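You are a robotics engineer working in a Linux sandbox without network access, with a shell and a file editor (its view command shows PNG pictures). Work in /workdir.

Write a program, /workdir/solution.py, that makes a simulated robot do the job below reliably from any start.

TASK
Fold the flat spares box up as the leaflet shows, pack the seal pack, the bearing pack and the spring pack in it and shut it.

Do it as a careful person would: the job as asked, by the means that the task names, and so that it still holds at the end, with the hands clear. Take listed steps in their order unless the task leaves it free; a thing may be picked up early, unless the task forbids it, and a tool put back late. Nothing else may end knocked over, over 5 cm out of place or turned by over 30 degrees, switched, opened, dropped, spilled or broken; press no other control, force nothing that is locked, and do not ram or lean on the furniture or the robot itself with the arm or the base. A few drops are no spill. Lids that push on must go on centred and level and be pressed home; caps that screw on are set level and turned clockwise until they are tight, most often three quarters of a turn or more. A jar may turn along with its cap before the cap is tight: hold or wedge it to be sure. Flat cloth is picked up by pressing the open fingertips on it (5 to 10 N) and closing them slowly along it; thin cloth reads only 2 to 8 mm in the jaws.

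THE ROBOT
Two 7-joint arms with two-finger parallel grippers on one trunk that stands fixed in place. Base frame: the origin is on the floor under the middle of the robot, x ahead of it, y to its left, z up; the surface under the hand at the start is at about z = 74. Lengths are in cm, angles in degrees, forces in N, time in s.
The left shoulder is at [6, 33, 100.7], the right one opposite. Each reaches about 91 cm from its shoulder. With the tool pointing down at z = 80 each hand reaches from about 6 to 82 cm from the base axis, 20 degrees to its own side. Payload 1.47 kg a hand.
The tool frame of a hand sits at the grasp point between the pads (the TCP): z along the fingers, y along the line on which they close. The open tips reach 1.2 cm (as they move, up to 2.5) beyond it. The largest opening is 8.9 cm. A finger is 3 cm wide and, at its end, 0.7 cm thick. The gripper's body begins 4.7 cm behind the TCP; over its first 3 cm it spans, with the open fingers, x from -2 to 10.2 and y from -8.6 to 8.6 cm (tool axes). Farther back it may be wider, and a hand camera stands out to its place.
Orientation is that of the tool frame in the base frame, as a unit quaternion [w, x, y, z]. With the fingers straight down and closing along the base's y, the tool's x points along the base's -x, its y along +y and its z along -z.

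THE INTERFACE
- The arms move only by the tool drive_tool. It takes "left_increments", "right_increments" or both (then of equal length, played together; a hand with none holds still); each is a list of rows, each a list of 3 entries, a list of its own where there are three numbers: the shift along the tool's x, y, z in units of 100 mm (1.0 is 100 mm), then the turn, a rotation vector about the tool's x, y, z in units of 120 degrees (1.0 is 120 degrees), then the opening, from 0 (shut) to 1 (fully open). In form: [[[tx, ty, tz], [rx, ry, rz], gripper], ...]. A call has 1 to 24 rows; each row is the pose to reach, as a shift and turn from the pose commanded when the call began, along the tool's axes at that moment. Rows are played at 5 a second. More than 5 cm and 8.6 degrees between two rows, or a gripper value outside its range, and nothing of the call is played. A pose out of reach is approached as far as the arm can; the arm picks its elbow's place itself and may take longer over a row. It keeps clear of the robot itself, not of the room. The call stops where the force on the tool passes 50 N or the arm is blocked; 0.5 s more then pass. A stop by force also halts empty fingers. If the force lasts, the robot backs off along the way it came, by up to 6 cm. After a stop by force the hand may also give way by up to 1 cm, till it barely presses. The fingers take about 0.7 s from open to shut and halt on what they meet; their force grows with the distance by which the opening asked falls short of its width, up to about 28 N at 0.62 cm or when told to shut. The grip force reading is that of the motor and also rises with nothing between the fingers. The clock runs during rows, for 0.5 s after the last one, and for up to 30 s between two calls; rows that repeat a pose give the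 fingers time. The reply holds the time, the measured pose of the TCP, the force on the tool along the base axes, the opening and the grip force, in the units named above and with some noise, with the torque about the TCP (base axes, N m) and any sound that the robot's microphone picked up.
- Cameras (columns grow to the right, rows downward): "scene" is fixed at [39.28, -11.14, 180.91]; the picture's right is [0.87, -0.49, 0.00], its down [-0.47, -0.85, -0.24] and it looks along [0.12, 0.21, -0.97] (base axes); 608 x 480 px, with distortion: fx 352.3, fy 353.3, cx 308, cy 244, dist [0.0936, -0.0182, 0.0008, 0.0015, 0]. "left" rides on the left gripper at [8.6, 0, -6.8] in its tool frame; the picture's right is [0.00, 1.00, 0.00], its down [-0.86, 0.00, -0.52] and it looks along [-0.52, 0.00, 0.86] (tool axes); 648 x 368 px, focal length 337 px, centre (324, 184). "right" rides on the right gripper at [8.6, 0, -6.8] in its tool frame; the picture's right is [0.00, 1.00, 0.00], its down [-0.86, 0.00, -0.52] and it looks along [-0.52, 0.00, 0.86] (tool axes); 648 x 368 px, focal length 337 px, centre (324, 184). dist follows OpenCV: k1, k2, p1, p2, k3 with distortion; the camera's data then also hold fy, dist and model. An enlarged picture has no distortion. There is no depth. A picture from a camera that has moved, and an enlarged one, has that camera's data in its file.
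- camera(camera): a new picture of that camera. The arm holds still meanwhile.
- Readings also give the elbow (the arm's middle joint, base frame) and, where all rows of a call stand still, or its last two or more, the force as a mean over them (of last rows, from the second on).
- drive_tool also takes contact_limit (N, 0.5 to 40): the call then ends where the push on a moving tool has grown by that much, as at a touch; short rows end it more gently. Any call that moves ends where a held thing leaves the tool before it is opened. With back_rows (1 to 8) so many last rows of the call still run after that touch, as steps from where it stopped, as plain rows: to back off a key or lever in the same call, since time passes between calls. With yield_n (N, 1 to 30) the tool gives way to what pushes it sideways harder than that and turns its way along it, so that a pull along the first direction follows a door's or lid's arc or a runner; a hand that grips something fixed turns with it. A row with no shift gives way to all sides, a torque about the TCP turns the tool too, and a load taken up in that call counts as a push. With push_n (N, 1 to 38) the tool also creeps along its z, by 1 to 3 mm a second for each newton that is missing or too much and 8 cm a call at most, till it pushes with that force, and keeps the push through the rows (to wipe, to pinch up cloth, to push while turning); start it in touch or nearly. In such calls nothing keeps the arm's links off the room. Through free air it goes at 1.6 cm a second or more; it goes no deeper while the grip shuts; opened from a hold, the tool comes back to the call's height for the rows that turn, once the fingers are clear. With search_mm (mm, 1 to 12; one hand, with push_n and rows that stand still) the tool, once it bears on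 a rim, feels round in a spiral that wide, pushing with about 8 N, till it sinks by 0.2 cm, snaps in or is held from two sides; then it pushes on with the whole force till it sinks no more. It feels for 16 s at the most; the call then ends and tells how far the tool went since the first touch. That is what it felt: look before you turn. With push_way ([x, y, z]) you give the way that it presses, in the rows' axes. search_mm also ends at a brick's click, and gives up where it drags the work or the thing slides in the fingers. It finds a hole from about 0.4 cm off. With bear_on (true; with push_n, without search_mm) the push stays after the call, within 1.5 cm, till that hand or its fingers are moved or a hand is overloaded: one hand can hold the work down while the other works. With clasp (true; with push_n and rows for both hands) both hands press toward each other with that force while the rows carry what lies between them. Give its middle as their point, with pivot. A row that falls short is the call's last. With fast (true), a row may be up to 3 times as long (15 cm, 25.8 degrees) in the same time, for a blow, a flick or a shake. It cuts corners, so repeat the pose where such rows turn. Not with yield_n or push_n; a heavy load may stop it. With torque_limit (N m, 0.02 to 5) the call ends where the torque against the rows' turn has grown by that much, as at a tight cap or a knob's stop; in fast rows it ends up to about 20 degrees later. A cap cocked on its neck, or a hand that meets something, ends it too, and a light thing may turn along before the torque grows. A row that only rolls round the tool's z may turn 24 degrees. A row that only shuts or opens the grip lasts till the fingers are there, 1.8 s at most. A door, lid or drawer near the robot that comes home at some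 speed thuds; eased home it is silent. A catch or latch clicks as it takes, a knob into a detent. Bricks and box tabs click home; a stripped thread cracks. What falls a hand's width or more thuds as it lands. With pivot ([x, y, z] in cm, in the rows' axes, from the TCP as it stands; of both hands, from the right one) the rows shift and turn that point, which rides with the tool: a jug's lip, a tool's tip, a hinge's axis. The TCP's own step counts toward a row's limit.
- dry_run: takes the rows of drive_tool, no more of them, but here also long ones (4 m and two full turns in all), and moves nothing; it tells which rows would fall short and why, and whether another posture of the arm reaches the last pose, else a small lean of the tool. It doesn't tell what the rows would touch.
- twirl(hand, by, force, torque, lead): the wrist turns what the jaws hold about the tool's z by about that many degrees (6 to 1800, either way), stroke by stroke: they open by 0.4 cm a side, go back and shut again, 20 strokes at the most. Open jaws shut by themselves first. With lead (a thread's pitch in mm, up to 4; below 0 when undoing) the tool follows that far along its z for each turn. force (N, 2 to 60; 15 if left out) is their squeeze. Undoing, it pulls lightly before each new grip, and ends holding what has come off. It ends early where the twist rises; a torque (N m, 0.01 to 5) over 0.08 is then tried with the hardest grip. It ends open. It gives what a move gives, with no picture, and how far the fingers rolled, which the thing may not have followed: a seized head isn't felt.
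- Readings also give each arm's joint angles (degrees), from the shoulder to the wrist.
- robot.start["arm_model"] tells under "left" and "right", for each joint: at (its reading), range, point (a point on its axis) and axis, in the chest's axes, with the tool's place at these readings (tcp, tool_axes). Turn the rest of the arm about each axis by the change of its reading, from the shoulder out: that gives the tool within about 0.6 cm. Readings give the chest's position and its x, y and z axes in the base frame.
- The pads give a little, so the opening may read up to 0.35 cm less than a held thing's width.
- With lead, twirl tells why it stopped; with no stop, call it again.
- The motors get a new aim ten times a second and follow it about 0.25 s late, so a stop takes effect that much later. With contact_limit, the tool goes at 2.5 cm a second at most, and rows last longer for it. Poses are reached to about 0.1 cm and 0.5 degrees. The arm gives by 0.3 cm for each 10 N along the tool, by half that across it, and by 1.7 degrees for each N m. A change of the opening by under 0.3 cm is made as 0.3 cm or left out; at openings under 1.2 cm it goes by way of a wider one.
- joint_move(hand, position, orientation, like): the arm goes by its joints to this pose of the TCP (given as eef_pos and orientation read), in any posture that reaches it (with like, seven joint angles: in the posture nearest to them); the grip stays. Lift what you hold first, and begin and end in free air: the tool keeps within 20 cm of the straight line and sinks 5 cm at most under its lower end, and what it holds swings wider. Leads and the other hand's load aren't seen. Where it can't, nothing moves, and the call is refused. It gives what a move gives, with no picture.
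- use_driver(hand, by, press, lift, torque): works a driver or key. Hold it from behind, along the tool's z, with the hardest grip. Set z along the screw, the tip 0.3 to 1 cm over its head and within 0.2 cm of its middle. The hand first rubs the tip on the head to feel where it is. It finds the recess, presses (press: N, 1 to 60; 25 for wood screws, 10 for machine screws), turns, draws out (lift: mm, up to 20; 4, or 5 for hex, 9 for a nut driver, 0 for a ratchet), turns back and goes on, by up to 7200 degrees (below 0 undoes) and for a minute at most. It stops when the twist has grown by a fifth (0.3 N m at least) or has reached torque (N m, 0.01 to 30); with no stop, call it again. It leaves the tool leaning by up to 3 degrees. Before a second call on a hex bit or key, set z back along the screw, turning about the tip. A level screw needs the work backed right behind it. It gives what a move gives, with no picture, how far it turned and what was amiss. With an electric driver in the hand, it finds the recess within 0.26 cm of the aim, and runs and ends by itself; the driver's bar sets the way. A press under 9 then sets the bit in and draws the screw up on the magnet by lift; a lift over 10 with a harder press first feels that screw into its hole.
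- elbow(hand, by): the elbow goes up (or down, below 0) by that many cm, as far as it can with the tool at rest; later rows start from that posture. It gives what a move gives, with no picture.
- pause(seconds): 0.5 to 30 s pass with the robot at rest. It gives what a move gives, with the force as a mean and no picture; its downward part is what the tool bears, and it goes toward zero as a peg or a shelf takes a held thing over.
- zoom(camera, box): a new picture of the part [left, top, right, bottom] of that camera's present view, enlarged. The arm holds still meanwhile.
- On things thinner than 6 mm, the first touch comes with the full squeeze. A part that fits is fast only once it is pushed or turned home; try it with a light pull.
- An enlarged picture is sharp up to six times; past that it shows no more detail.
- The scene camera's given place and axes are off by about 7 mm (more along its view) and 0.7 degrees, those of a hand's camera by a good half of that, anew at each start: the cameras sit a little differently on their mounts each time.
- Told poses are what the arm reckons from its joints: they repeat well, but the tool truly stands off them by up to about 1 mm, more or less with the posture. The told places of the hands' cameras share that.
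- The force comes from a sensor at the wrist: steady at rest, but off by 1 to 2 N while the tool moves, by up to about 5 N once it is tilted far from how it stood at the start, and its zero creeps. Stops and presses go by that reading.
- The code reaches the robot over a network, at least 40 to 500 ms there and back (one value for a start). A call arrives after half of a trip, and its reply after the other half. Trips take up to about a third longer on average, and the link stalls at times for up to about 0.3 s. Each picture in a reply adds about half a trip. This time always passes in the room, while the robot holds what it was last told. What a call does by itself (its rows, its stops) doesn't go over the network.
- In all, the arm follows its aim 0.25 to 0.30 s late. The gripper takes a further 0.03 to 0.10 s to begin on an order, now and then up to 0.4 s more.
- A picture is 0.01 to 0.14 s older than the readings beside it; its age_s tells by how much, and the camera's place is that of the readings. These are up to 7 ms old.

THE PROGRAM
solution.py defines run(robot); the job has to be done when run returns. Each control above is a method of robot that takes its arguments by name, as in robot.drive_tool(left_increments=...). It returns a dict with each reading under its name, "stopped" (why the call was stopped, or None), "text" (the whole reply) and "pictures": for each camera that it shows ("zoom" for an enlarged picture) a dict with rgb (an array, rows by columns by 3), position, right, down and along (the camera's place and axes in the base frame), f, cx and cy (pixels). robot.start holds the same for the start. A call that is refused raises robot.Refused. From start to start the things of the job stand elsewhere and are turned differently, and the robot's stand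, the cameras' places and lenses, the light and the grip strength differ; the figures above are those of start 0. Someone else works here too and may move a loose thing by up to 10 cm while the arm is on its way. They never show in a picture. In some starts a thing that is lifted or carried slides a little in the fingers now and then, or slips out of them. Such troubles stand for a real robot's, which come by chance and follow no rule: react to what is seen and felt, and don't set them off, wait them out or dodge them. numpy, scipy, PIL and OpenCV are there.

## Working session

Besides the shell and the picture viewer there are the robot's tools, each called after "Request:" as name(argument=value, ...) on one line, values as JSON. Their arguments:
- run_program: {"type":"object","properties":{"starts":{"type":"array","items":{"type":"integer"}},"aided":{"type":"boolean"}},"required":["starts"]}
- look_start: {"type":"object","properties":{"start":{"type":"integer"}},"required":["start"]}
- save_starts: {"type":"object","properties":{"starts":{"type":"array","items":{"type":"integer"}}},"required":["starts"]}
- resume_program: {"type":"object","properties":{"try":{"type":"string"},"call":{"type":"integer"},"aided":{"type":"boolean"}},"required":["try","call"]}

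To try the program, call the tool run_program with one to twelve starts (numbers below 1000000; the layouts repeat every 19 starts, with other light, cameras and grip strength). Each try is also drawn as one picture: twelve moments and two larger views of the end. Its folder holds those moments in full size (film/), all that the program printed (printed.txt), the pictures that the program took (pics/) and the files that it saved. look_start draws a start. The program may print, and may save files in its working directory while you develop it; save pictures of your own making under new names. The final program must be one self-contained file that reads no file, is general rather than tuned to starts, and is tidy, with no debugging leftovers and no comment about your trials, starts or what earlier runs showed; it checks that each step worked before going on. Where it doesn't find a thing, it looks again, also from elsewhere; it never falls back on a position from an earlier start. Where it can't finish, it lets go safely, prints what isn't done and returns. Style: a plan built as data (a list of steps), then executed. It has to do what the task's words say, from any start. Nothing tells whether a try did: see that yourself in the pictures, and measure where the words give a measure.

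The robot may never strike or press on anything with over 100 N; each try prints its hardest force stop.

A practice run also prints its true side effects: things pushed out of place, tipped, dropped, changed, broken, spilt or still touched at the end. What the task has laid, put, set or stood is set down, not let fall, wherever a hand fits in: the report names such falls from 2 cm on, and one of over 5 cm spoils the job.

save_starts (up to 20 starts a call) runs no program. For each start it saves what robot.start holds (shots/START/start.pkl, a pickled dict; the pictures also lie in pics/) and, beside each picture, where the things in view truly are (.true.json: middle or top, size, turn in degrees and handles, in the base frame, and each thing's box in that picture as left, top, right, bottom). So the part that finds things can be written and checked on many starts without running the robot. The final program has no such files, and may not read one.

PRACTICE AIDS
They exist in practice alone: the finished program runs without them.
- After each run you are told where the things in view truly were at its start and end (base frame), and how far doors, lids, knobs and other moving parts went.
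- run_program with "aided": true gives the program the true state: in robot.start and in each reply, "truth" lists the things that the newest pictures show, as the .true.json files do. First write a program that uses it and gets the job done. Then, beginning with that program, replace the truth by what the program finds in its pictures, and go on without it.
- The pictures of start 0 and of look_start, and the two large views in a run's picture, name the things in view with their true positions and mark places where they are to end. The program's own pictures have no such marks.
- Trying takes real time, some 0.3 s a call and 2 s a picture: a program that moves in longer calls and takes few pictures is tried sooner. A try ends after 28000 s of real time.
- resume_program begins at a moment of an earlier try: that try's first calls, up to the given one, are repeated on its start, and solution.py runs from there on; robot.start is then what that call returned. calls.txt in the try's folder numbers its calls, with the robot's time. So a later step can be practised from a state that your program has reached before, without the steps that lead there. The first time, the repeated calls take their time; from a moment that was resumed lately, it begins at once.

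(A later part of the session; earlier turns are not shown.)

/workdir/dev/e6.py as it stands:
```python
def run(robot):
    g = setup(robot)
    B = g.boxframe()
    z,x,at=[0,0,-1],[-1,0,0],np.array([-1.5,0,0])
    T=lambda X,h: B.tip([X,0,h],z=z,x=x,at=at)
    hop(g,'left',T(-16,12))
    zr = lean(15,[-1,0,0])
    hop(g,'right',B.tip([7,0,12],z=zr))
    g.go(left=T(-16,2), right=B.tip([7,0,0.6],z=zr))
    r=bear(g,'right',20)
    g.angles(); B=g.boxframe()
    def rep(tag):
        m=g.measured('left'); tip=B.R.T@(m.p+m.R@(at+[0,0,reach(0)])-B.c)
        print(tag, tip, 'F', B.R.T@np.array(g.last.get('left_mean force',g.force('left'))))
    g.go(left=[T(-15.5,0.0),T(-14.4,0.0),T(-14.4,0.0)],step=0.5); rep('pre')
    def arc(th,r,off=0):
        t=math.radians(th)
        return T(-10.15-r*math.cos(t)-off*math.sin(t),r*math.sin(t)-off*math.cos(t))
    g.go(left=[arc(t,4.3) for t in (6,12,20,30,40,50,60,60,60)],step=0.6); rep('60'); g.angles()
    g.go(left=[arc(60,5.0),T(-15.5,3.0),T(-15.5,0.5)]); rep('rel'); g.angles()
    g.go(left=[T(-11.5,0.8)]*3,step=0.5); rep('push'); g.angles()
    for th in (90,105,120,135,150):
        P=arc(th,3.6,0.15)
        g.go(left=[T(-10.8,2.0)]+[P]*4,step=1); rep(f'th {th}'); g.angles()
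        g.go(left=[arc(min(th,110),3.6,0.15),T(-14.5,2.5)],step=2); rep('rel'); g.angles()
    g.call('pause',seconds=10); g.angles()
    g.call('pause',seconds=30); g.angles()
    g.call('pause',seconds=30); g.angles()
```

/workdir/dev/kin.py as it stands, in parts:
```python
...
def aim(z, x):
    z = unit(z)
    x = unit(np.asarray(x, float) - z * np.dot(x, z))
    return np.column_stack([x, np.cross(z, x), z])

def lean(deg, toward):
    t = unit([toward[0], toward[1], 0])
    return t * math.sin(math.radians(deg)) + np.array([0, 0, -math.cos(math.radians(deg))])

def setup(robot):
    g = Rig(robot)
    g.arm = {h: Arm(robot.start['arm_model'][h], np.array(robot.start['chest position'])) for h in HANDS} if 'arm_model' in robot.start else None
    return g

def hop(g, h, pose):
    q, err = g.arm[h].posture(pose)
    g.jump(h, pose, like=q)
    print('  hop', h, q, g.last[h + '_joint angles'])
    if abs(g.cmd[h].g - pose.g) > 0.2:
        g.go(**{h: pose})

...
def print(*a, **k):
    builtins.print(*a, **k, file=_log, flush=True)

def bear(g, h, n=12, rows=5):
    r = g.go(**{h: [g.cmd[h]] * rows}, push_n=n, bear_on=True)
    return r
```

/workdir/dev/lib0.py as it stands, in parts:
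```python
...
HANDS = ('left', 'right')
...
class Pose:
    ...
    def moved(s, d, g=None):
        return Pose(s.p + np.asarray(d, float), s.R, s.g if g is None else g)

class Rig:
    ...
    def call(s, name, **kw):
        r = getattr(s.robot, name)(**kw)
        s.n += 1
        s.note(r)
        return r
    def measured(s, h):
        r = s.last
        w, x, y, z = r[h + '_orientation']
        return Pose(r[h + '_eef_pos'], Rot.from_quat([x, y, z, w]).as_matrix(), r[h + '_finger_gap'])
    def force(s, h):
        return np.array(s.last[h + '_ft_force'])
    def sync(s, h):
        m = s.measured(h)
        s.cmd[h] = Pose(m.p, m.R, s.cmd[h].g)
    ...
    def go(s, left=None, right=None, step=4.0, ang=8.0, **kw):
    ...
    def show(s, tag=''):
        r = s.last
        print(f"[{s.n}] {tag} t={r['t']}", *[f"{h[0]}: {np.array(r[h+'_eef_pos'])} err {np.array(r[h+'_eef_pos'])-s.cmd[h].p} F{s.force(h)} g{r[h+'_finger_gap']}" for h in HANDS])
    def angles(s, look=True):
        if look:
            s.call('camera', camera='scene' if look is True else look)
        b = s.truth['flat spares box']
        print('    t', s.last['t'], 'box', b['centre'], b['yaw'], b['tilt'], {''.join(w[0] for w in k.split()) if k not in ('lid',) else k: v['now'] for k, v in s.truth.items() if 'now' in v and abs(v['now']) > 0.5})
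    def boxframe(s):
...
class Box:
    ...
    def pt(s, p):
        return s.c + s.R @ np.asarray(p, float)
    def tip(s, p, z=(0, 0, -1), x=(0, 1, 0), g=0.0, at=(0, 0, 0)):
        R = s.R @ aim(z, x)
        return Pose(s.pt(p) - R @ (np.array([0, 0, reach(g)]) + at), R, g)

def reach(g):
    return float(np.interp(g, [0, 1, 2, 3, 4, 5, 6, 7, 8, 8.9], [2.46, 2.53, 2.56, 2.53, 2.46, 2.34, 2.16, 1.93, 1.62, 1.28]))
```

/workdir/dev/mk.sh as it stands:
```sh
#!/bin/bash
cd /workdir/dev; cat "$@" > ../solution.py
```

```bash
/workdir/dev/lg
```

```text
runs/010_start11
  hop left [ 12.18  12.    -0.3  116.28   0.08  51.72  98.44] [12.5, 12.0, -0.5, 116.2, 0.1, 51.9, 98.5]
  hop right [ 26.9   18.56   1.95 110.01  17.26  44.68  20.47] [26.2, 18.5, 2.8, 110.1, 16.8, 44.5, 21.0]
    t 15.6 box [54.7, 5.4, 74.1] -93.0 0 {}
pre [-14.97   0.03   0.02] F [-5.93  0.4   0.7 ]
60 [-12.36   0.04   3.76] F [ 0.13 -0.03 -0.14]
    t 22.6 box [54.8, 5.4, 74.1] -93.0 0 {}
rel [-15.57   0.07   0.55] F [ 0.5   0.03 -0.1 ]
    t 24.7 box [54.8, 5.5, 74.1] -93.0 0 {}
push [-11.49   0.02   0.81] F [ 0.26 -0.1  -0.09]
    t 28.5 box [54.8, 5.5, 74.1] -93.0 0 {}
th 90 [-10.35  -0.02   3.58] F [ 0.33  0.07 -0.24]
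    t 31.5 box [54.8, 5.5, 74.1] -93.0 0 {}
rel [-14.53   0.01   2.5 ] F [ 0.1   0.01 -0.3 ]
    t 34.0 box [54.8, 5.5, 74.1] -93.0 0 {}
th 105 [-9.42  0.07  3.54] F [ 0.5  -0.18  0.04]
    t 37.6 box [54.8, 5.5, 74.1] -93.0 0 {}
rel [-14.51  -0.03   2.56] F [ 0.32 -0.38  0.1 ]
    t 39.9 box [54.8, 5.5, 74.1] -93.0 0 {}
th 120 [-8.51  0.01  3.19] F [ 0.64 -0.18 -0.26]
    t 43.5 box [54.8, 5.5, 74.1] -93.0 0 {}
rel [-14.58   0.07   2.51] F [0.29 0.11 0.  ]
    t 45.9 box [54.8, 5.5, 74.1] -93.0 0 {}
th 135 [-7.7   0.02  2.6 ] F [ 0.54  0.02 -0.18]
    t 49.7 box [54.8, 5.5, 74.1] -93.0 0 {}
rel [-14.57   0.     2.52] F [0.29 0.11 0.  ]
    t 52.0 box [54.8, 5.5, 74.1] -93.0 0 {}
th 150 [-7.18  0.01  1.95] F [ 0.41  0.01 -0.13]
    t 55.8 box [54.8, 5.5, 74.1] -93.0 0 {}
rel [-14.52   0.06   2.52] F [0.49 0.22 0.  ]
    t 58.4 box [54.8, 5.5, 74.1] -93.0 0 {}
    t 69.9 box [54.8, 5.6, 74.1] -93.0 0 {}
    t 101.4 box [54.9, 5.6, 74.1] -93.0 0 {}
    t 132.9 box [54.9, 5.7, 74.1] -93.0 0 {}
```

```bash
cd /workdir/dev; python3 - << 'EOF'
s=open('e6.py').read()
s=s.replace("""    g.go(left=[arc(t,4.3) for t in (6,12,20,30,40,50,60,60,60)],step=0.6); rep('60'); g.angles()""",
"""    g.go(left=[arc(t,4.1) for t in (0,1,2,3.5,5,7,9,12,15,15,15)],step=0.6); rep('15'); g.angles()
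    g.go(left=[arc(t,4.3) for t in (20,30,40,50,60,60,60)],step=0.6); rep('60'); g.angles()""")
open('e6.py','w').write(s)
EOF
./mk.sh lib0.py kin.py e6.py
```

```text
(no output)
```

Request:
run_program(starts=[11], aided=true)

```text
start 11: the program ran to its end; ended at 138 s after 42 calls; force stops 0; side effects: sb box is still touched; picture: runs/011_start11/film.png
truly, at the start (base frame, cm): flat spares box middle [54.4, 5.1, 74.1], turned -93.0 degrees; seal pack middle [58.8, 29.8, 74.9], turned 98.0 degrees; flat spares box inside top [54.6, 5.1, 74.3], turned -93.0 degrees; bearing pack middle [60.4, -21.6, 74.9], turned 26.0 degrees; spring pack middle [72.3, -16.5, 74.9], turned -169.0 degrees; flat spares box left front ear middle [46.1, 18.1, 74.1], turned to -0.0 degrees (shut 90.0, open 0.0); flat spares box left side middle [55.1, 17.6, 74.1], turned to 0.0 degrees (shut 90.0, open 0.0); flat spares box front wall middle [45.6, 5.6, 74.1], turned to -0.0 degrees (shut 90.0, open 0.0); flat spares box wall top middle [42.9, 5.7, 74.1], turned to -0.0 degrees (shut 90.0, open 0.0); flat spares box inner wall middle [40.2, 5.9, 74.1], turned to -0.0 degrees (shut 90.0, open 0.0); flat spares box left back ear middle [63.9, 17.1, 74.1], turned to 0.0 degrees (shut 90.0, open 0.0); flat spares box back wall middle [63.2, 4.6, 74.1], turned to -0.0 degrees (shut 90.0, open 0.0); flat spares box left lid wing middle [72.4, 15.6, 74.1], turned to 0.0 degrees (shut 90.0, open 0.0); flat spares box right front ear middle [44.8, -6.9, 74.1], turned to -0.0 degrees (shut 90.0, open 0.0); flat spares box right side middle [53.7, -7.4, 74.1], turned to 0.0 degrees (shut 90.0, open 0.0); flat spares box lid middle [71.5, 4.2, 74.1],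 turned to -0.0 degrees (shut 90.0, open 0.0)
truly, at the end (base frame, cm): flat spares box middle [54.9, 5.7, 74.1], turned -93.0 degrees; seal pack middle [58.8, 29.8, 74.9], turned 98.0 degrees; flat spares box inside top [55.1, 5.7, 74.3], turned -93.0 degrees; bearing pack middle [60.4, -21.6, 74.9], turned 26.0 degrees; spring pack middle [72.3, -16.5, 74.9], turned -169.0 degrees; flat spares box right side middle [54.3, -6.9, 74.2], turned to 0.0 degrees (shut 90.0, open 0.0); flat spares box left side middle [55.6, 18.2, 74.2], turned to 0.1 degrees (shut 90.0, open 0.0); flat spares box right back ear middle [63.1, -7.3, 74.2], turned to 0.0 degrees (shut 90.0, open 0.0); flat spares box right front ear middle [45.3, -6.4, 74.2], turned to -0.0 degrees (shut 90.0, open 0.0); flat spares box left back ear middle [64.3, 17.8, 74.2], turned to 0.0 degrees (shut 90.0, open 0.0); flat spares box left front ear middle [46.6, 18.7, 74.2], turned to 0.0 degrees (shut 90.0, open 0.0); flat spares box front wall middle [46.1, 6.1, 74.2], turned to 0.0 degrees (shut 90.0, open 0.0); flat spares box back wall middle [63.8, 5.3, 74.1], turned to 0.0 degrees (shut 90.0, open 0.0); flat spares box wall top middle [43.4, 6.3, 74.2], turned to -0.0 degrees (shut 90.0, open 0.0); flat spares box inner wall middle [40.7, 6.4, 74.1], turned to -0.0 degrees (shut 90.0, open 0.0); flat spares box right lid wing middle [71.8, -6.6, 74.2], turned to 0.0 degrees (shut 90.0, open 0.0)
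truly, parts that move: flat spares box left front ear turns from 90 (shut) to 0 (open) degrees: -0 at the start, -0 to -0 on the way, 0 at the end; flat spares box left side turns from 90 (shut) to 0 (open) degrees: 0 at the start, 0 to 10.7 on the way, 0.1 at the end; flat spares box front wall turns from 90 (shut) to 0 (open) degrees: -0 at the start, -0 to -0 on the way, 0 at the end; flat spares box wall top turns from 90 (shut) to 0 (open) degrees: -0 at the start, -0 to -0 on the way, -0 at the end; flat spares box inner wall turns from 90 (shut) to 0 (open) degrees: -0 at the start, -0 to -0 on the way, -0 at the end; flat spares box left back ear turns from 90 (shut) to 0 (open) degrees: 0 at the start, 0 to 0 on the way, 0 at the end; flat spares box back wall turns from 90 (shut) to 0 (open) degrees: -0 at the start, -0 to -0 on the way, 0 at the end; flat spares box left lid wing turns from 90 (shut) to 0 (open) degrees: 0 at the start, 0 to 0 on the way, 0 at the end
```

```bash
/workdir/dev/lg
```

```text
runs/011_start11
  hop left [ 12.18  12.    -0.3  116.28   0.08  51.72  98.44] [15.4, 12.2, -3.7, 116.0, 1.2, 52.0, 97.7]
  hop right [ 26.9   18.56   1.95 110.01  17.26  44.68  20.47] [26.1, 18.6, 2.9, 110.1, 16.5, 44.4, 21.3]
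    t 16.3 box [54.7, 5.4, 74.1] -93.0 0 {}
pre [-14.97   0.06   0.05] F [-7.46 -0.84  0.8 ]
15 [-14.88   0.08   0.91] F [-8.7   0.05 -1.48]
    t 22.9 box [54.8, 5.4, 74.1] -93.0 0 {'ls': 10.7}
60 [-12.3    0.02   3.8 ] F [ 0.01 -0.1  -0.35]
    t 26.6 box [54.8, 5.4, 74.1] -93.0 0 {}
rel [-15.52   0.07   0.51] F [0.4  0.02 0.3 ]
    t 28.8 box [54.8, 5.5, 74.1] -93.0 0 {}
push [-11.46   0.05   0.84] F [0.39 0.12 0.21]
    t 32.6 box [54.8, 5.5, 74.1] -93.0 0 {}
th 90 [-10.23  -0.     3.62] F [ 0.23 -0.21 -0.03]
    t 35.5 box [54.8, 5.5, 74.1] -93.0 0 {}
rel [-14.49   0.02   2.51] F [0.4  0.02 0.  ]
    t 37.9 box [54.8, 5.5, 74.1] -93.0 0 {}
th 105 [-9.35 -0.02  3.5 ] F [ 0.56 -0.12 -0.17]
    t 41.5 box [54.8, 5.5, 74.1] -93.0 0 {}
rel [-14.41   0.03   2.55] F [ 0.39  0.12 -0.1 ]
    t 43.9 box [54.8, 5.5, 74.1] -93.0 0 {}
th 120 [-8.42 -0.01  3.18] F [ 0.54 -0.27 -0.24]
    t 47.4 box [54.8, 5.5, 74.1] -93.0 0 {}
rel [-14.5    0.04   2.59] F [ 0.7  -0.06  0.  ]
    t 49.8 box [54.8, 5.5, 74.1] -93.0 0 {}
th 135 [-7.65  0.    2.7 ] F [ 0.39 -0.16 -0.18]
    t 53.6 box [54.9, 5.5, 74.1] -93.0 0 {}
rel [-14.46   0.01   2.58] F [ 0.52 -0.27 -0.1 ]
    t 56.0 box [54.9, 5.5, 74.1] -93.0 0 {}
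th 150 [-7.1  -0.03  1.97] F [ 0.48  0.06 -0.14]
    t 59.7 box [54.9, 5.6, 74.1] -93.0 0 {}
rel [-14.45   0.04   2.6 ] F [ 0.21 -0.19  0.1 ]
    t 62.3 box [54.9, 5.6, 74.1] -93.0 0 {}
    t 73.8 box [54.9, 5.6, 74.1] -93.0 0 {}
    t 105.3 box [54.9, 5.6, 74.1] -93.0 0 {}
    t 136.8 box [54.9, 5.7, 74.1] -93.0 0 {}
```

```bash
cd /workdir/dev; cat > sk1.py << 'EOF'

SGN = {'left': -1, 'right': 1}
def other(h): return 'left' if h == 'right' else 'right'
def meanF(g, h): return np.array(g.last.get(h + '_mean force', g.force(h)))
def tipin(g, B, h, at=(0,0,0)):
    m = g.measured(h)
    return B.R.T @ (m.p + m.R @ (np.array(at, float) + [0, 0, reach(g.cmd[h].g)]) - B.c)

def hold(g, B, h, X, Y, n=28, tilt=18, up=9):
    s = SGN[h]
    z = lean(tilt, [-s, 0, 0]); x = [s, 0, 0]
    at = (1.5, 0, 0)
    c = tipin(g, B, h)
    g.go(**{h: [g.cmd[h].moved([0, 0, max(0, up - c[2])]), B.tip([X, Y, up], z=z, x=x, at=at), B.tip([X, Y, 0.6], z=z, x=x, at=at)]})
    bear(g, h, n, rows=6)

def free(g, B, h, up=9):
    g.sync(h)
    g.go(**{h: g.measured(h).moved([0, 0, up], g=0)})
    g.sync(h)

def lift_flap(g, B, h, hinge, out, L, over, pre=1.3, r_over=3.6):
    hinge, out = np.array([*hinge, 0.0]), np.array([*out, 0.0])
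    at = np.array([-1.5, 0, 0])
    T = lambda d, z: B.tip(hinge + out * d + [0, 0, z], x=out, at=at)
    def arc(th, r, off=0):
        t = math.radians(th)
        return T(r * math.cos(t) + off * math.sin(t), r * math.sin(t) - off * math.cos(t))
    def rep(tag):
        p = tipin(g, B, h, at) - hinge; F = B.R.T @ meanF(g, h)
        print(f'  {tag}: d {p@out:.2f} z {p[2]:.2f} Fout {F@out:.1f} Fz {F[2]:.1f}')
    c = tipin(g, B, h)
    g.go(**{h: [g.cmd[h].moved([0, 0, max(0, 9 - c[2])]), T(L + 1, 9), T(L + 1, 1)]})
    g.go(**{h: [T(L + 0.6, -0.05)] + [arc(0, L - pre)] * 3}, step=0.5); rep('pre')
    k = L / (L - pre)
    way = lambda t: T(L * math.cos(math.radians(t)) - pre * math.cos(math.radians(t)), L * math.sin(math.radians(t)) - pre * math.sin(math.radians(t)) * 0.5)
    g.go(**{h: [way(t) for t in (1.5, 3, 5, 8, 11, 15, 20, 20, 20)]}); rep('20')
    g.go(**{h: [way(t) for t in (25, 31, 38, 46, 54, 62, 62, 62)]}); rep('62')
    g.angles()
    g.go(**{h: [arc(55, L + 0.3), T(L + 0.8, 2.0), T(L + 0.8, 0.6)]}); g.angles()
    g.go(**{h: [T(1.2, 0.8), T(0.3, r_over * 0.8), arc(100, r_over, 0.15)]}, step=0.8)
    for o in np.atleast_1d(over):
        g.go(**{h: [arc(o, r_over, 0.15)] * 4}, step=0.8); rep('over'); g.angles()
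        g.go(**{h: [arc(100, r_over, 0.15), T(1.5, r_over * 0.8)]}, step=1.0); g.angles()

def fold_ear(g, B, h, sx, sy, over, r=4.0):
    H = np.array([sx * 10.15, sy * 6.06, 0])
    def P(a, z=1.3, extra=0):
        t = math.radians(a)
        d = np.array([-sx * math.sin(t), sy * math.cos(t), 0]); n = np.array([sx * math.cos(t), sy * math.sin(t), 0])
        corner = np.array([1.25 * np.sign(n[0] + 1e-6 * sx), 1.5 * sy, 0])
        return B.tip(H + d * r + n * (0.14 + extra) + np.array([1.25*sx*np.clip(3*math.cos(t),-1,1), 1.5*sy, 0]) + [0, 0, z], x=[0, 1, 0])
    c = tipin(g, B, h)
    g.go(**{h: [g.cmd[h].moved([0, 0, max(0, 7 - c[2])]), P(0, 7, 1.5), P(0, 1.3, 1.5)]})
    g.go(**{h: [P(a) for a in np.linspace(0, over, 12)] + [P(over)] * 2}, step=1.0)
    print('  ear', sx, sy, B.R.T @ meanF(g, h)); g.angles()
    g.go(**{h: [P(over - 15), P(over - 32), P(over - 32, 7)]}); g.angles()
EOF
cat > e7.py << 'EOF'
def run(robot):
    g = setup(robot)
    B = g.boxframe()
    hop(g,'left',B.tip([-16,0,12],x=[-1,0,0]))
    hop(g,'right',B.tip([7,0,12],z=lean(18,[-1,0,0]),x=[1,0,0]))
    hold(g,B,'right',4,0); g.angles(); B=g.boxframe()
    lift_flap(g,B,'left',(-10.15,0),(-1,0),4.8,(105,115))
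    free(g,B,'left'); free(g,B,'right')
    g.go(right=B.tip([16,0,9],x=[1,0,0]))
    hold(g,B,'left',-3,0); g.angles(); B=g.boxframe()
    lift_flap(g,B,'right',(10.15,0),(1,0),4.8,(115,120))
    B=g.boxframe()
    fold_ear(g,B,'right',1,-1,105)
    fold_ear(g,B,'right',1,1,110)
    g.go(right=B.tip([16,0,9],x=[1,0,0]))
    free(g,B,'left')
    g.go(left=B.tip([-16,0,9],x=[-1,0,0]))
    hold(g,B,'right',3,0); g.angles(); B=g.boxframe()
    fold_ear(g,B,'left',-1,1,110)
    fold_ear(g,B,'left',-1,-1,105)
    print('calls',g.n)
EOF
./mk.sh lib0.py kin.py sk1.py e7.py
```

```text
(no output)
```

Request:
run_program(starts=[11], aided=true)

```text
start 11: the program ran to its end; ended at 137 s after 71 calls; force stops 1, the hardest at 50 N; side effects: sb box is still touched; picture: runs/012_start11/film.png
truly, at the start (base frame, cm): flat spares box middle [54.4, 5.1, 74.1], turned -93.0 degrees; seal pack middle [58.8, 29.8, 74.9], turned 98.0 degrees; flat spares box inside top [54.6, 5.1, 74.3], turned -93.0 degrees; bearing pack middle [60.4, -21.6, 74.9], turned 26.0 degrees; spring pack middle [72.3, -16.5, 74.9], turned -169.0 degrees; flat spares box left front ear middle [46.1, 18.1, 74.1], turned to -0.0 degrees (shut 90.0, open 0.0); flat spares box left side middle [55.1, 17.6, 74.1], turned to 0.0 degrees (shut 90.0, open 0.0); flat spares box front wall middle [45.6, 5.6, 74.1], turned to -0.0 degrees (shut 90.0, open 0.0); flat spares box wall top middle [42.9, 5.7, 74.1], turned to -0.0 degrees (shut 90.0, open 0.0); flat spares box inner wall middle [40.2, 5.9, 74.1], turned to -0.0 degrees (shut 90.0, open 0.0); flat spares box left back ear middle [63.9, 17.1, 74.1], turned to 0.0 degrees (shut 90.0, open 0.0); flat spares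 box back wall middle [63.2, 4.6, 74.1], turned to -0.0 degrees (shut 90.0, open 0.0); flat spares box left lid wing middle [72.4, 15.6, 74.1], turned to 0.0 degrees (shut 90.0, open 0.0); flat spares box right front ear middle [44.8, -6.9, 74.1], turned to -0.0 degrees (shut 90.0, open 0.0); flat spares box right side middle [53.7, -7.4, 74.1], turned to 0.0 degrees (shut 90.0, open 0.0); flat spares box lid middle [71.5, 4.2, 74.1], turned to -0.0 degrees (shut 90.0, open 0.0)
truly, at the end (base frame, cm): flat spares box middle [58.6, 11.3, 74.1], turned -96.0 degrees; seal pack middle [58.8, 29.8, 74.9], turned 98.0 degrees; flat spares box inside top [58.8, 11.3, 74.3], turned -96.0 degrees; bearing pack middle [60.4, -21.6, 74.9], turned 26.0 degrees; spring pack middle [72.3, -16.5, 74.9], turned -169.0 degrees; flat spares box right side middle [57.4, 0.1, 76.2], turned to 59.9 degrees (shut 90.0, open 0.0); flat spares box left front ear middle [52.2, 20.6, 77.3], turned to 63.7 degrees (shut 90.0, open 0.0); flat spares box right front ear middle [48.5, 1.1, 76.3], turned to 1.4 degrees (shut 90.0, open 0.0); flat spares box front wall middle [49.8, 12.3, 74.2], turned to 0.8 degrees (shut 90.0, open 0.0); flat spares box left side middle [59.8, 22.3, 76.4], turned to 69.4 degrees (shut 90.0, open 0.0); flat spares box right back ear middle [66.1, -0.8, 76.3], turned to 1.3 degrees (shut 90.0, open 0.0); flat spares box wall top middle [47.1, 12.6, 74.2], turned to 0.3 degrees (shut 90.0, open 0.0); flat spares box back wall middle [67.4, 10.4, 74.2], turned to 0.0 degrees (shut 90.0, open 0.0); flat spares box inner wall middle [44.4, 12.9, 74.3], turned to -0.0 degrees (shut 90.0, open 0.0); flat spares box left back ear middle [68.5, 21.3, 76.4], turned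 to 1.1 degrees (shut 90.0, open 0.0); flat spares box right lid wing middle [74.7, -1.9, 74.2], turned to 0.2 degrees (shut 90.0, open 0.0)
truly, parts that move: flat spares box left front ear turns from 90 (shut) to 0 (open) degrees: -0 at the start, -1.3 to 120.1 on the way, 63.7 at the end; flat spares box left side turns from 90 (shut) to 0 (open) degrees: 0 at the start, 0 to 128.5 on the way, 69.4 at the end; flat spares box front wall turns from 90 (shut) to 0 (open) degrees: -0 at the start, -0 to 2.4 on the way, 0.8 at the end; flat spares box wall top turns from 90 (shut) to 0 (open) degrees: -0 at the start, -0 to 0.3 on the way, 0.3 at the end; flat spares box inner wall turns from 90 (shut) to 0 (open) degrees: -0 at the start, -0 to -0 on the way, -0 at the end; flat spares box left back ear turns from 90 (shut) to 0 (open) degrees: 0 at the start, -5.7 to 13.6 on the way, 1.1 at the end; flat spares box back wall turns from 90 (shut) to 0 (open) degrees: -0 at the start, -9 to 0.3 on the way, 0 at the end; flat spares box left lid wing turns from 90 (shut) to 0 (open) degrees: 0 at the start, 0 to 0.2 on the way, 0.2 at the end
```

```bash
/workdir/dev/lg
```

```text
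runs/012_start11
  hop left [ 13.3   12.42   0.28 115.7   -0.07  51.87 100.23] [13.9, 12.7, -0.4, 115.3, 0.2, 52.3, 99.9]
  hop right [ 25.65  17.88   2.46 111.68  21.62  42.97 106.36] [25.5, 17.8, 2.8, 111.9, 21.1, 42.7, 106.8]
    t 15.8 box [54.8, 5.6, 74.1] -93.0 0 {}
  pre: d 4.81 z 0.05 Fout 16.2 Fz 2.1
  20: d 4.60 z 1.36 Fout 16.4 Fz 0.3
  62: d 2.19 z 4.34 Fout 10.1 Fz 12.7
    t 26.3 box [54.9, 5.6, 74.1] -93.0 0 {'ls': 63.3}
    t 28.4 box [54.9, 5.6, 74.1] -93.0 0 {'ls': 30.8}
  over: d -0.59 z 3.50 Fout 3.2 Fz 0.2
    t 34.0 box [55.0, 5.6, 74.1] -93.0 0 {'ls': 102.6}
    t 36.4 box [55.0, 5.6, 74.1] -93.0 0 {'ls': 74.8}
  over: d -1.32 z 3.35 Fout 3.4 Fz -0.0
    t 39.3 box [55.0, 5.6, 74.1] -93.0 0 {'ls': 115.4}
    t 41.7 box [55.0, 5.6, 74.1] -93.0 0 {'ls': 74.5}
    t 51.7 box [55.2, 5.3, 74.1] -93.0 0 {'ls': 62.3}
  pre: d 4.68 z -0.01 Fout 15.7 Fz 5.0
  20: d 4.51 z 1.13 Fout 15.5 Fz -0.7
  62: d 2.03 z 4.35 Fout 9.9 Fz 11.8
    t 62.2 box [55.4, 5.4, 74.1] -93.0 0 {'ls': 62.3, 'rs': 64.4}
    t 65.2 box [55.4, 5.4, 74.1] -93.0 0 {'ls': 62.3, 'rs': 31.4}
  over: d -1.24 z 3.19 Fout 3.7 Fz -0.0
    t 70.9 box [55.4, 5.4, 74.1] -93.0 0 {'ls': 62.3, 'rs': 112.5}
    t 74.1 box [55.4, 5.4, 74.1] -93.0 0 {'ls': 62.3, 'rs': 73.5}
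  over: d -1.62 z 3.10 Fout 3.7 Fz -0.2
    t 77.0 box [55.4, 5.4, 74.1] -93.0 0 {'ls': 62.3, 'rs': 119.6}
    t 79.6 box [55.4, 5.4, 74.1] -93.0 0 {'ls': 62.3, 'rs': 73.9}
   stopped: stopped in row 16 (right hand): the force on the tool passed its limit []
  ear 1 -1 [ 0.75 -1.28  0.07]
    t 88.7 box [59.9, 9.4, 74.1] -105.0 0 {'ls': 61.4, 'rfe': 7.6, 'rs': 88.3}
    t 91.1 box [59.9, 9.4, 74.1] -105.0 0 {'ls': 61.4, 'rfe': 1.3, 'rs': 65.8}
  ear 1 1 [ 1.14 -0.51  0.25]
    t 98.8 box [59.0, 12.1, 74.1] -97.0 0 {'ls': 61.4, 'rfe': 1.3, 'rs': 89.8, 'rbe': 1.4}
    t 101.3 box [59.0, 12.2, 74.1] -96.0 0 {'ls': 61.4, 'rfe': 1.3, 'rs': 65.8, 'rbe': 1.4}
    t 114.4 box [59.5, 12.7, 74.2] -96.0 0 {'ls': 61.3, 'rfe': 1.3, 'rs': 65.7, 'rbe': 1.4}
  ear -1 1 [-22.61  14.44  12.03]
    t 123.4 box [57.4, 11.1, 74.4] -91.0 2 {'ls': 128.5, 'fw': 2.4, 'lbe': 13.6, 'bw': -9.0, 'rfe': 1.8, 'rs': 60.0, 'lid': 6.6, 'rbe': 1.4}
    t 125.9 box [58.0, 11.2, 74.1] -93.0 0 {'ls': 72.5, 'fw': 1.0, 'lbe': 1.1, 'rfe': 1.4, 'rs': 59.9, 'rbe': 1.4}
  ear -1 -1 [ 0.59 -0.47  0.67]
    t 133.2 box [58.6, 11.3, 74.1] -96.0 0 {'lfe': 119.9, 'ls': 75.6, 'fw': 0.8, 'lbe': 1.1, 'rfe': 1.4, 'rs': 59.9, 'rbe': 1.4}
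    t 136.4 box [58.6, 11.3, 74.1] -96.0 0 {'lfe': 63.7, 'ls': 69.4, 'fw': 0.8, 'lbe': 1.1, 'rfe': 1.4, 'rs': 59.9, 'rbe': 1.3}
calls 71
```

```bash
cd /workdir/dev; cat > e8.py << 'EOF'
def run(robot):
    g = setup(robot)
    B = g.boxframe()
    hop(g,'left',B.tip([-16,0,12],x=[-1,0,0]))
    hop(g,'right',B.tip([7,0,12],z=lean(18,[-1,0,0]),x=[1,0,0]))
    hold(g,B,'right',6,0); g.angles(); B=g.boxframe()
    lift_flap(g,B,'left',(-10.15,0),(-1,0),4.8,[])
    h='left'; hinge,out=np.array([-10.15,0,0]),np.array([-1.,0,0]); at=np.array([-1.5,0,0])
    B=g.boxframe()
    T = lambda d, z: B.tip(hinge + out * d + [0, 0, z], x=out, at=at)
    def arc(th, r=3.6, off=0.15):
        t = math.radians(th)
        return T(r * math.cos(t) + off * math.sin(t), 0.14+r * math.sin(t) - off * math.cos(t))
    def ang():
        g.call('camera',camera='scene'); return g.truth['left side']['now']
    for o,wait in ((115,0),(115,0),(115,20),(130,0),(145,0),(155,0),(155,15),(165,0),(175,0),(183,0)):
        g.go(left=[arc(a) for a in np.linspace(95,o,6)]+[arc(o)]*3,step=1)
        F=B.R.T@meanF(g,h); a1=ang()
        if wait:
            g.call('pause',seconds=wait); print('   after wait',B.R.T@meanF(g,h),ang())
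        Fs=[]
        for b in (20,40):
            g.go(left=[arc(o-b+10)]+[arc(o-b)]*3,step=1); Fs.append(B.R.T@meanF(g,h))
        g.go(left=[arc(a) for a in np.linspace(o-40,90,3)]+[T(3.5,3)],step=1)
        print(o,wait,'reached',a1,F,*Fs,'rest',ang())
    g.call('pause',seconds=30); print(ang())
    g.call('pause',seconds=30); print(ang())
EOF
./mk.sh lib0.py kin.py sk1.py e8.py
```

```text
(no output)
```

Request:
run_program(starts=[11], aided=true)

```text
start 11: the program ran to its end; ended at 242 s after 83 calls; force stops 0; side effects: sb box is still touched; picture: runs/013_start11/film.png
truly, at the start (base frame, cm): flat spares box middle [54.4, 5.1, 74.1], turned -93.0 degrees; seal pack middle [58.8, 29.8, 74.9], turned 98.0 degrees; flat spares box inside top [54.6, 5.1, 74.3], turned -93.0 degrees; bearing pack middle [60.4, -21.6, 74.9], turned 26.0 degrees; spring pack middle [72.3, -16.5, 74.9], turned -169.0 degrees; flat spares box left front ear middle [46.1, 18.1, 74.1], turned to -0.0 degrees (shut 90.0, open 0.0); flat spares box left side middle [55.1, 17.6, 74.1], turned to 0.0 degrees (shut 90.0, open 0.0); flat spares box front wall middle [45.6, 5.6, 74.1], turned to -0.0 degrees (shut 90.0, open 0.0); flat spares box wall top middle [42.9, 5.7, 74.1], turned to -0.0 degrees (shut 90.0, open 0.0); flat spares box inner wall middle [40.2, 5.9, 74.1], turned to -0.0 degrees (shut 90.0, open 0.0); flat spares box left back ear middle [63.9, 17.1, 74.1], turned to 0.0 degrees (shut 90.0, open 0.0); flat spares box back wall middle [63.2, 4.6, 74.1], turned to -0.0 degrees (shut 90.0, open 0.0); flat spares box left lid wing middle [72.4, 15.6, 74.1], turned to 0.0 degrees (shut 90.0, open 0.0); flat spares box right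 front ear middle [44.8, -6.9, 74.1], turned to -0.0 degrees (shut 90.0, open 0.0); flat spares box right side middle [53.7, -7.4, 74.1], turned to 0.0 degrees (shut 90.0, open 0.0); flat spares box lid middle [71.5, 4.2, 74.1], turned to -0.0 degrees (shut 90.0, open 0.0)
truly, at the end (base frame, cm): flat spares box middle [55.3, 6.0, 74.1], turned -93.0 degrees; seal pack middle [58.8, 29.8, 74.9], turned 98.0 degrees; flat spares box inside top [55.5, 6.0, 74.3], turned -93.0 degrees; bearing pack middle [60.4, -21.6, 74.9], turned 26.0 degrees; spring pack middle [72.3, -16.5, 74.9], turned -169.0 degrees; flat spares box left side middle [55.8, 15.9, 76.6], turned to 95.8 degrees (shut 90.0, open 0.0); flat spares box right side middle [54.6, -6.6, 74.2], turned to 0.0 degrees (shut 90.0, open 0.0); flat spares box left front ear middle [47.8, 18.3, 76.7], turned to -43.4 degrees (shut 90.0, open 0.0); flat spares box left back ear middle [63.9, 17.3, 76.7], turned to -43.4 degrees (shut 90.0, open 0.0); flat spares box front wall middle [46.5, 6.5, 74.2], turned to 0.0 degrees (shut 90.0, open 0.0); flat spares box back wall middle [64.1, 5.5, 74.1], turned to 0.0 degrees (shut 90.0, open 0.0); flat spares box right back ear middle [63.4, -7.0, 74.2], turned to 0.0 degrees (shut 90.0, open 0.0); flat spares box right front ear middle [45.6, -6.1, 74.2], turned to -0.0 degrees (shut 90.0, open 0.0); flat spares box wall top middle [43.7, 6.6, 74.2], turned to -0.0 degrees (shut 90.0, open 0.0); flat spares box inner wall middle [41.1, 6.7, 74.1], turned to -0.0 degrees (shut 90.0, open 0.0); flat spares box lid middle [72.4, 5.1, 74.2], turned to -0.0 degrees (shut 90.0, open 0.0)
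truly, parts that move: flat spares box left front ear turns from 90 (shut) to 0 (open) degrees: -0 at the start, -78.9 to -0 on the way, -43.4 at the end; flat spares box left side turns from 90 (shut) to 0 (open) degrees: 0 at the start, 0 to 161.6 on the way, 95.8 at the end; flat spares box front wall turns from 90 (shut) to 0 (open) degrees: -0 at the start, -0 to -0 on the way, 0 at the end; flat spares box wall top turns from 90 (shut) to 0 (open) degrees: -0 at the start, -0 to -0 on the way, -0 at the end; flat spares box inner wall turns from 90 (shut) to 0 (open) degrees: -0 at the start, -0 to -0 on the way, -0 at the end; flat spares box left back ear turns from 90 (shut) to 0 (open) degrees: 0 at the start, -78.9 to 0 on the way, -43.4 at the end; flat spares box back wall turns from 90 (shut) to 0 (open) degrees: -0 at the start, -0 to -0 on the way, 0 at the end; flat spares box left lid wing turns from 90 (shut) to 0 (open) degrees: 0 at the start, 0 to 0 on the way, 0 at the end
```

```bash
/workdir/dev/lg
```

```text
runs/013_start11
  hop left [ 13.3   12.42   0.28 115.7   -0.07  51.87 100.23] [13.9, 12.7, -0.4, 115.3, 0.2, 52.3, 99.9]
  hop right [ 25.65  17.88   2.46 111.68  21.62  42.97 106.36] [25.5, 17.8, 2.8, 111.9, 21.1, 42.7, 106.8]
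    t 15.6 box [54.9, 5.6, 74.1] -93.0 0 {}
  pre: d 4.82 z 0.08 Fout 15.9 Fz 1.4
  20: d 4.59 z 1.41 Fout 15.9 Fz 0.4
  62: d 2.21 z 4.33 Fout 10.1 Fz 11.9
    t 26.1 box [55.0, 5.6, 74.1] -93.0 0 {'ls': 62.7}
    t 28.2 box [55.0, 5.6, 74.1] -93.0 0 {'ls': 30.3}
115 0 reached 112.9 [-3.19 -0.81 -0.06] [-1.4   0.34  0.5 ] [-0.5   0.    0.25] rest 59.9
115 0 reached 115.3 [-2.78 -0.07  0.13] [-1.11 -0.54  0.37] [-0.17  0.04 -0.33] rest 64.4
   after wait [-2.43  0.11 -0.09] 116.3
115 20 reached 115.6 [-2.49 -0.1  -0.04] [-0.82  0.47  0.26] [-0.08 -0.07 -0.04] rest 68.5
130 0 reached 132.1 [-2.41 -0.28  0.42] [-0.83  0.31  1.23] [-0.81 -0.1   0.03] rest 74.4
145 0 reached 141.3 [-6.34 -2.98  6.27] [-0.75  0.46  0.97] [-1.11  0.72  0.33] rest 80.1
155 0 reached 147.3 [-9.21 -6.84 13.37] [-0.86  0.65  0.85] [-0.56  0.1   0.98] rest 84.3
   after wait [-5.94 -2.16  6.19] 150.4
155 15 reached 148.2 [-8.6  -5.51 10.82] [-0.59  0.69  1.03] [-0.38 -0.34  0.38] rest 89.8
165 0 reached 158.8 [-8.7  -6.77 13.48] [-0.59  1.03  1.85] [-0.44  0.44  0.57] rest 92.4
175 0 reached 160.9 [-8.59 -9.54 17.88] [-2.36 -0.63  2.23] [ 0.27 -0.07  1.25] rest 94.6
183 0 reached 161.6 [-10.51 -13.66  26.62] [-4.91 -2.82  6.83] [-0.24  0.49  0.84] rest 95.8
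95.8
95.8
```

```bash
cd /workdir/dev; cat > vis0.py << 'EOF'
import numpy as np, cv2, pickle, json, glob
def project(pic, P):
    P=np.asarray(P,float)-np.array(pic['position'])
    x,y,z=P@np.array(pic['right']),P@np.array(pic['down']),P@np.array(pic['along'])
    z=np.maximum(z,1e-3); x,y=x/z,y/z
    if pic.get('dist') is not None:
        k1,k2,p1,p2,k3=pic['dist']; r2=np.minimum(x*x+y*y,2.0); q=1+r2*(k1+r2*(k2+r2*k3))
        x,y=x*q+2*p1*x*y+p2*(r2+2*x*x),y*q+p1*(r2+2*y*y)+2*p2*x*y
    return np.stack([pic['cx']+pic['f']*x,pic['cy']+pic.get('fy',pic['f'])*y],-1)
def top(pic,x0,x1,y0,y1,res,z=74.0):
    X,Y=np.meshgrid(np.arange(x1,x0,-res),np.arange(y1,y0,-res),indexing='ij')
    uv=project(pic,np.stack([X,Y,np.full_like(X,z)],-1)).astype(np.float32)
    return cv2.remap(pic['rgb'],uv[...,0]-0.5,uv[...,1]-0.5,cv2.INTER_LINEAR)
def truth(s):
    T={}
    for f in glob.glob(f'/workdir/shots/{s}/pics/*.true.json'):
        for t in json.load(open(f))['things']: T[t['name']]=t
    return T
def load(s): return pickle.load(open(f'/workdir/shots/{s}/start.pkl','rb'))
EOF
python3 -c "
from vis0 import *
ims=[]
for s in range(19):
    d=load(s); im=top(d['pictures']['scene'],10,110,-70,70,0.4).copy()
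    for x in range(20,110,10): cv2.line(im,(0,int((110-x)/0.4)),(8 if x%20 else 349,int((110-x)/0.4)),(255,255,0),1)
    cv2.line(im,(175,0),(175,250),(255,255,0),1); cv2.putText(im,str(s),(5,20),0,0.7,(255,0,0),2); ims.append(im)
ims.append(ims[0]*0)
cv2.imwrite('/tmp/m.png',np.vstack([np.hstack(ims[i:i+5]) for i in range(0,20,5)])[...,::-1])
print(d['pictures']['scene'].keys())
"
```

```text
dict_keys(['position', 'right', 'down', 'along', 'f', 'cx', 'cy', 'fy', 'dist', 'model', 'age_s', 'rgb'])
```

View /tmp/m.png

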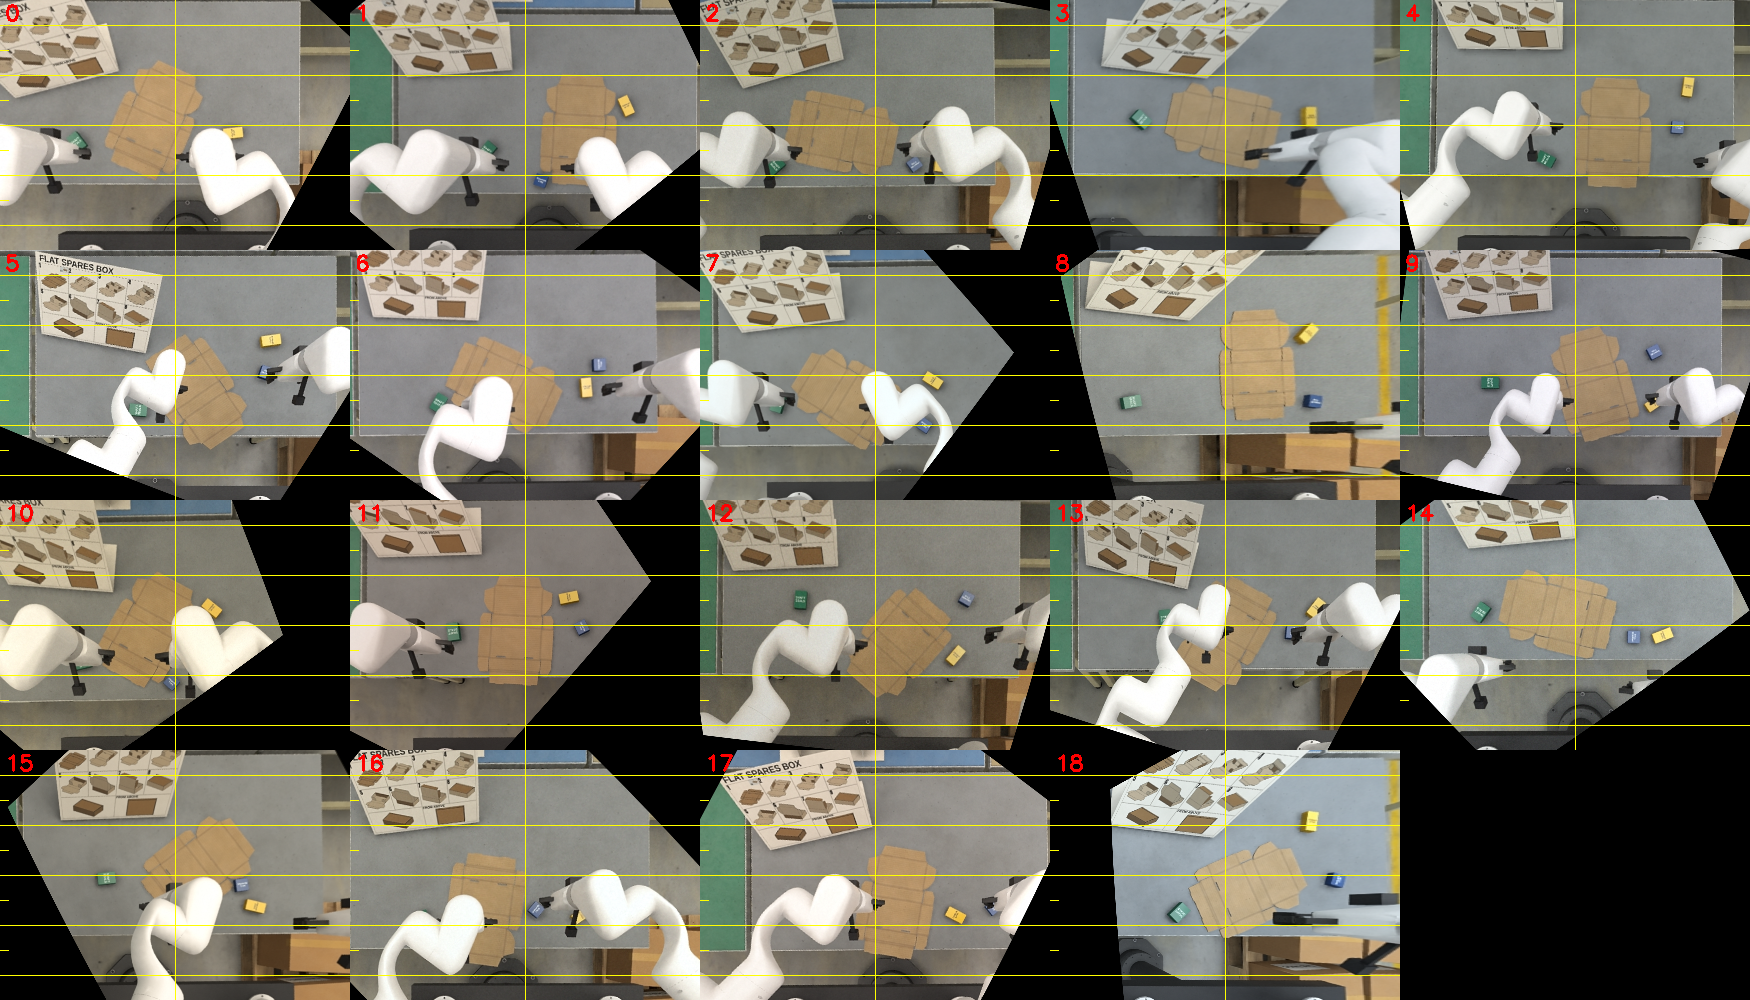

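```bash
cd /workdir/dev; cat > e9.py << 'EOF'
def run(robot):
    g = setup(robot)
    B = g.boxframe()
    def P(h, B, X, Y, z):
        p = B.pt([X,Y,z]); s=SGN[h]
        R = aim([0,0,-1],[1,-s*1.0,0])
        return Pose(p - R[:,2]*reach(0), R, 0)
    hop(g,'left',P('left',B,-12.6,0,10)); hop(g,'right',P('right',B,12.6,0,10))
    def stroke(pts, d, a, n, step=1.5):
        g.angles(); B=g.boxframe()
        g.go(**{h:[g.cmd[h].moved([0,0,2]),P(h,B,*pts[h],4),P(h,B,*pts[h],0.5)] for h in HANDS})
        g.go(**{h:[g.cmd[h]]*4 for h in HANDS}, push_n=n)
        g.show('pressed'); print(g.last['text'] if n==5 and a==30 else '')
        Bs=[Box(B.c[:2]+np.array(d)*t,B.yaw+a*t) for t in np.linspace(0,1,12)[1:]]
        for h in HANDS: g.sync(h)
        z={h:tipin(g,B,h) for h in HANDS}
        g.go(**{h:[P(h,b,*z[h]) for b in Bs] for h in HANDS}, push_n=n)
        g.show('dragged')
        for h in HANDS: g.sync(h)
        g.go(**{h:g.cmd[h].moved([0,0,3]) for h in HANDS})
        for h in HANDS: g.sync(h)
        g.angles(); print('wanted',Bs[-1].c,Bs[-1].yaw)
    stroke({'left':(-12.6,0),'right':(12.6,0)},(0,0),30,5)
    stroke({'left':(-12.6,0),'right':(12.6,0)},(0,0),-30,3)
    stroke({'left':(-12.6,0),'right':(12.6,0)},(4,0),0,5)
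    stroke({'left':(-12.6,9),'right':(12.6,-9)},(0,0),30,5)
    stroke({'left':(-9,0),'right':(9,0)},(-4,0),-30,5)
EOF
./mk.sh lib0.py kin.py sk1.py e9.py
```

```text
(no output)
```

Request:
run_program(starts=[11], aided=true)

```text
start 11: the program ran to its end; ended at 62 s after 34 calls; force stops 0; side effects: none; picture: runs/014_start11/film.png
truly, at the start (base frame, cm): flat spares box middle [54.4, 5.1, 74.1], turned -93.0 degrees; seal pack middle [58.8, 29.8, 74.9], turned 98.0 degrees; flat spares box inside top [54.6, 5.1, 74.3], turned -93.0 degrees; bearing pack middle [60.4, -21.6, 74.9], turned 26.0 degrees; spring pack middle [72.3, -16.5, 74.9], turned -169.0 degrees; flat spares box left front ear middle [46.1, 18.1, 74.1], turned to -0.0 degrees (shut 90.0, open 0.0); flat spares box left side middle [55.1, 17.6, 74.1], turned to 0.0 degrees (shut 90.0, open 0.0); flat spares box front wall middle [45.6, 5.6, 74.1], turned to -0.0 degrees (shut 90.0, open 0.0); flat spares box wall top middle [42.9, 5.7, 74.1], turned to -0.0 degrees (shut 90.0, open 0.0); flat spares box inner wall middle [40.2, 5.9, 74.1], turned to -0.0 degrees (shut 90.0, open 0.0); flat spares box left back ear middle [63.9, 17.1, 74.1], turned to 0.0 degrees (shut 90.0, open 0.0); flat spares box back wall middle [63.2, 4.6, 74.1], turned to -0.0 degrees (shut 90.0, open 0.0); flat spares box left lid wing middle [72.4, 15.6, 74.1], turned to 0.0 degrees (shut 90.0, open 0.0); flat spares box right front ear middle [44.8, -6.9, 74.1], turned to -0.0 degrees (shut 90.0, open 0.0); flat spares box right side middle [53.7, -7.4, 74.1], turned to 0.0 degrees (shut 90.0, open 0.0); flat spares box lid middle [71.5, 4.2, 74.1], turned to -0.0 degrees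 (shut 90.0, open 0.0)
truly, at the end (base frame, cm): flat spares box middle [55.5, 5.2, 74.2], turned -77.0 degrees; seal pack middle [58.8, 29.8, 74.9], turned 98.0 degrees; flat spares box inside top [55.7, 5.3, 74.3], turned -77.0 degrees; bearing pack middle [60.4, -21.6, 74.9], turned 26.0 degrees; spring pack middle [72.3, -16.5, 74.9], turned -169.0 degrees; flat spares box left side middle [52.6, 17.4, 74.2], turned to 0.0 degrees (shut 90.0, open 0.0); flat spares box right front ear middle [49.7, -9.1, 74.2], turned to 0.0 degrees (shut 90.0, open 0.0); flat spares box right side middle [58.4, -7.0, 74.2], turned to 0.0 degrees (shut 90.0, open 0.0); flat spares box front wall middle [46.9, 3.2, 74.2], turned to 0.0 degrees (shut 90.0, open 0.0); flat spares box left back ear middle [61.2, 19.4, 74.2], turned to 0.0 degrees (shut 90.0, open 0.0); flat spares box wall top middle [44.3, 2.6, 74.2], turned to 0.0 degrees (shut 90.0, open 0.0); flat spares box left front ear middle [43.9, 15.4, 74.2], turned to 0.0 degrees (shut 90.0, open 0.0); flat spares box inner wall middle [41.7, 1.9, 74.2], turned to -0.0 degrees (shut 90.0, open 0.0); flat spares box back wall middle [64.1, 7.3, 74.2], turned to -0.0 degrees (shut 90.0, open 0.0); flat spares box right back ear middle [67.0, -5.0, 74.2], turned to 0.1 degrees (shut 90.0, open 0.0); flat spares box left lid wing middle [69.8, 20.4, 74.2], turned to 0.0 degrees (shut 90.0, open 0.0)
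truly, parts that move: flat spares box left front ear turns from 90 (shut) to 0 (open) degrees: -0 at the start, -0 to -0 on the way, 0 at the end; flat spares box left side turns from 90 (shut) to 0 (open) degrees: 0 at the start, 0 to 0 on the way, 0 at the end; flat spares box front wall turns from 90 (shut) to 0 (open) degrees: -0 at the start, -0 to -0 on the way, 0 at the end; flat spares box wall top turns from 90 (shut) to 0 (open) degrees: -0 at the start, -0 to -0 on the way, 0 at the end; flat spares box inner wall turns from 90 (shut) to 0 (open) degrees: -0 at the start, -0 to -0 on the way, -0 at the end; flat spares box left back ear turns from 90 (shut) to 0 (open) degrees: 0 at the start, 0 to 0 on the way, 0 at the end; flat spares box back wall turns from 90 (shut) to 0 (open) degrees: -0 at the start, -0 to -0 on the way, -0 at the end; flat spares box left lid wing turns from 90 (shut) to 0 (open) degrees: 0 at the start, 0 to 0 on the way, 0 at the end
```

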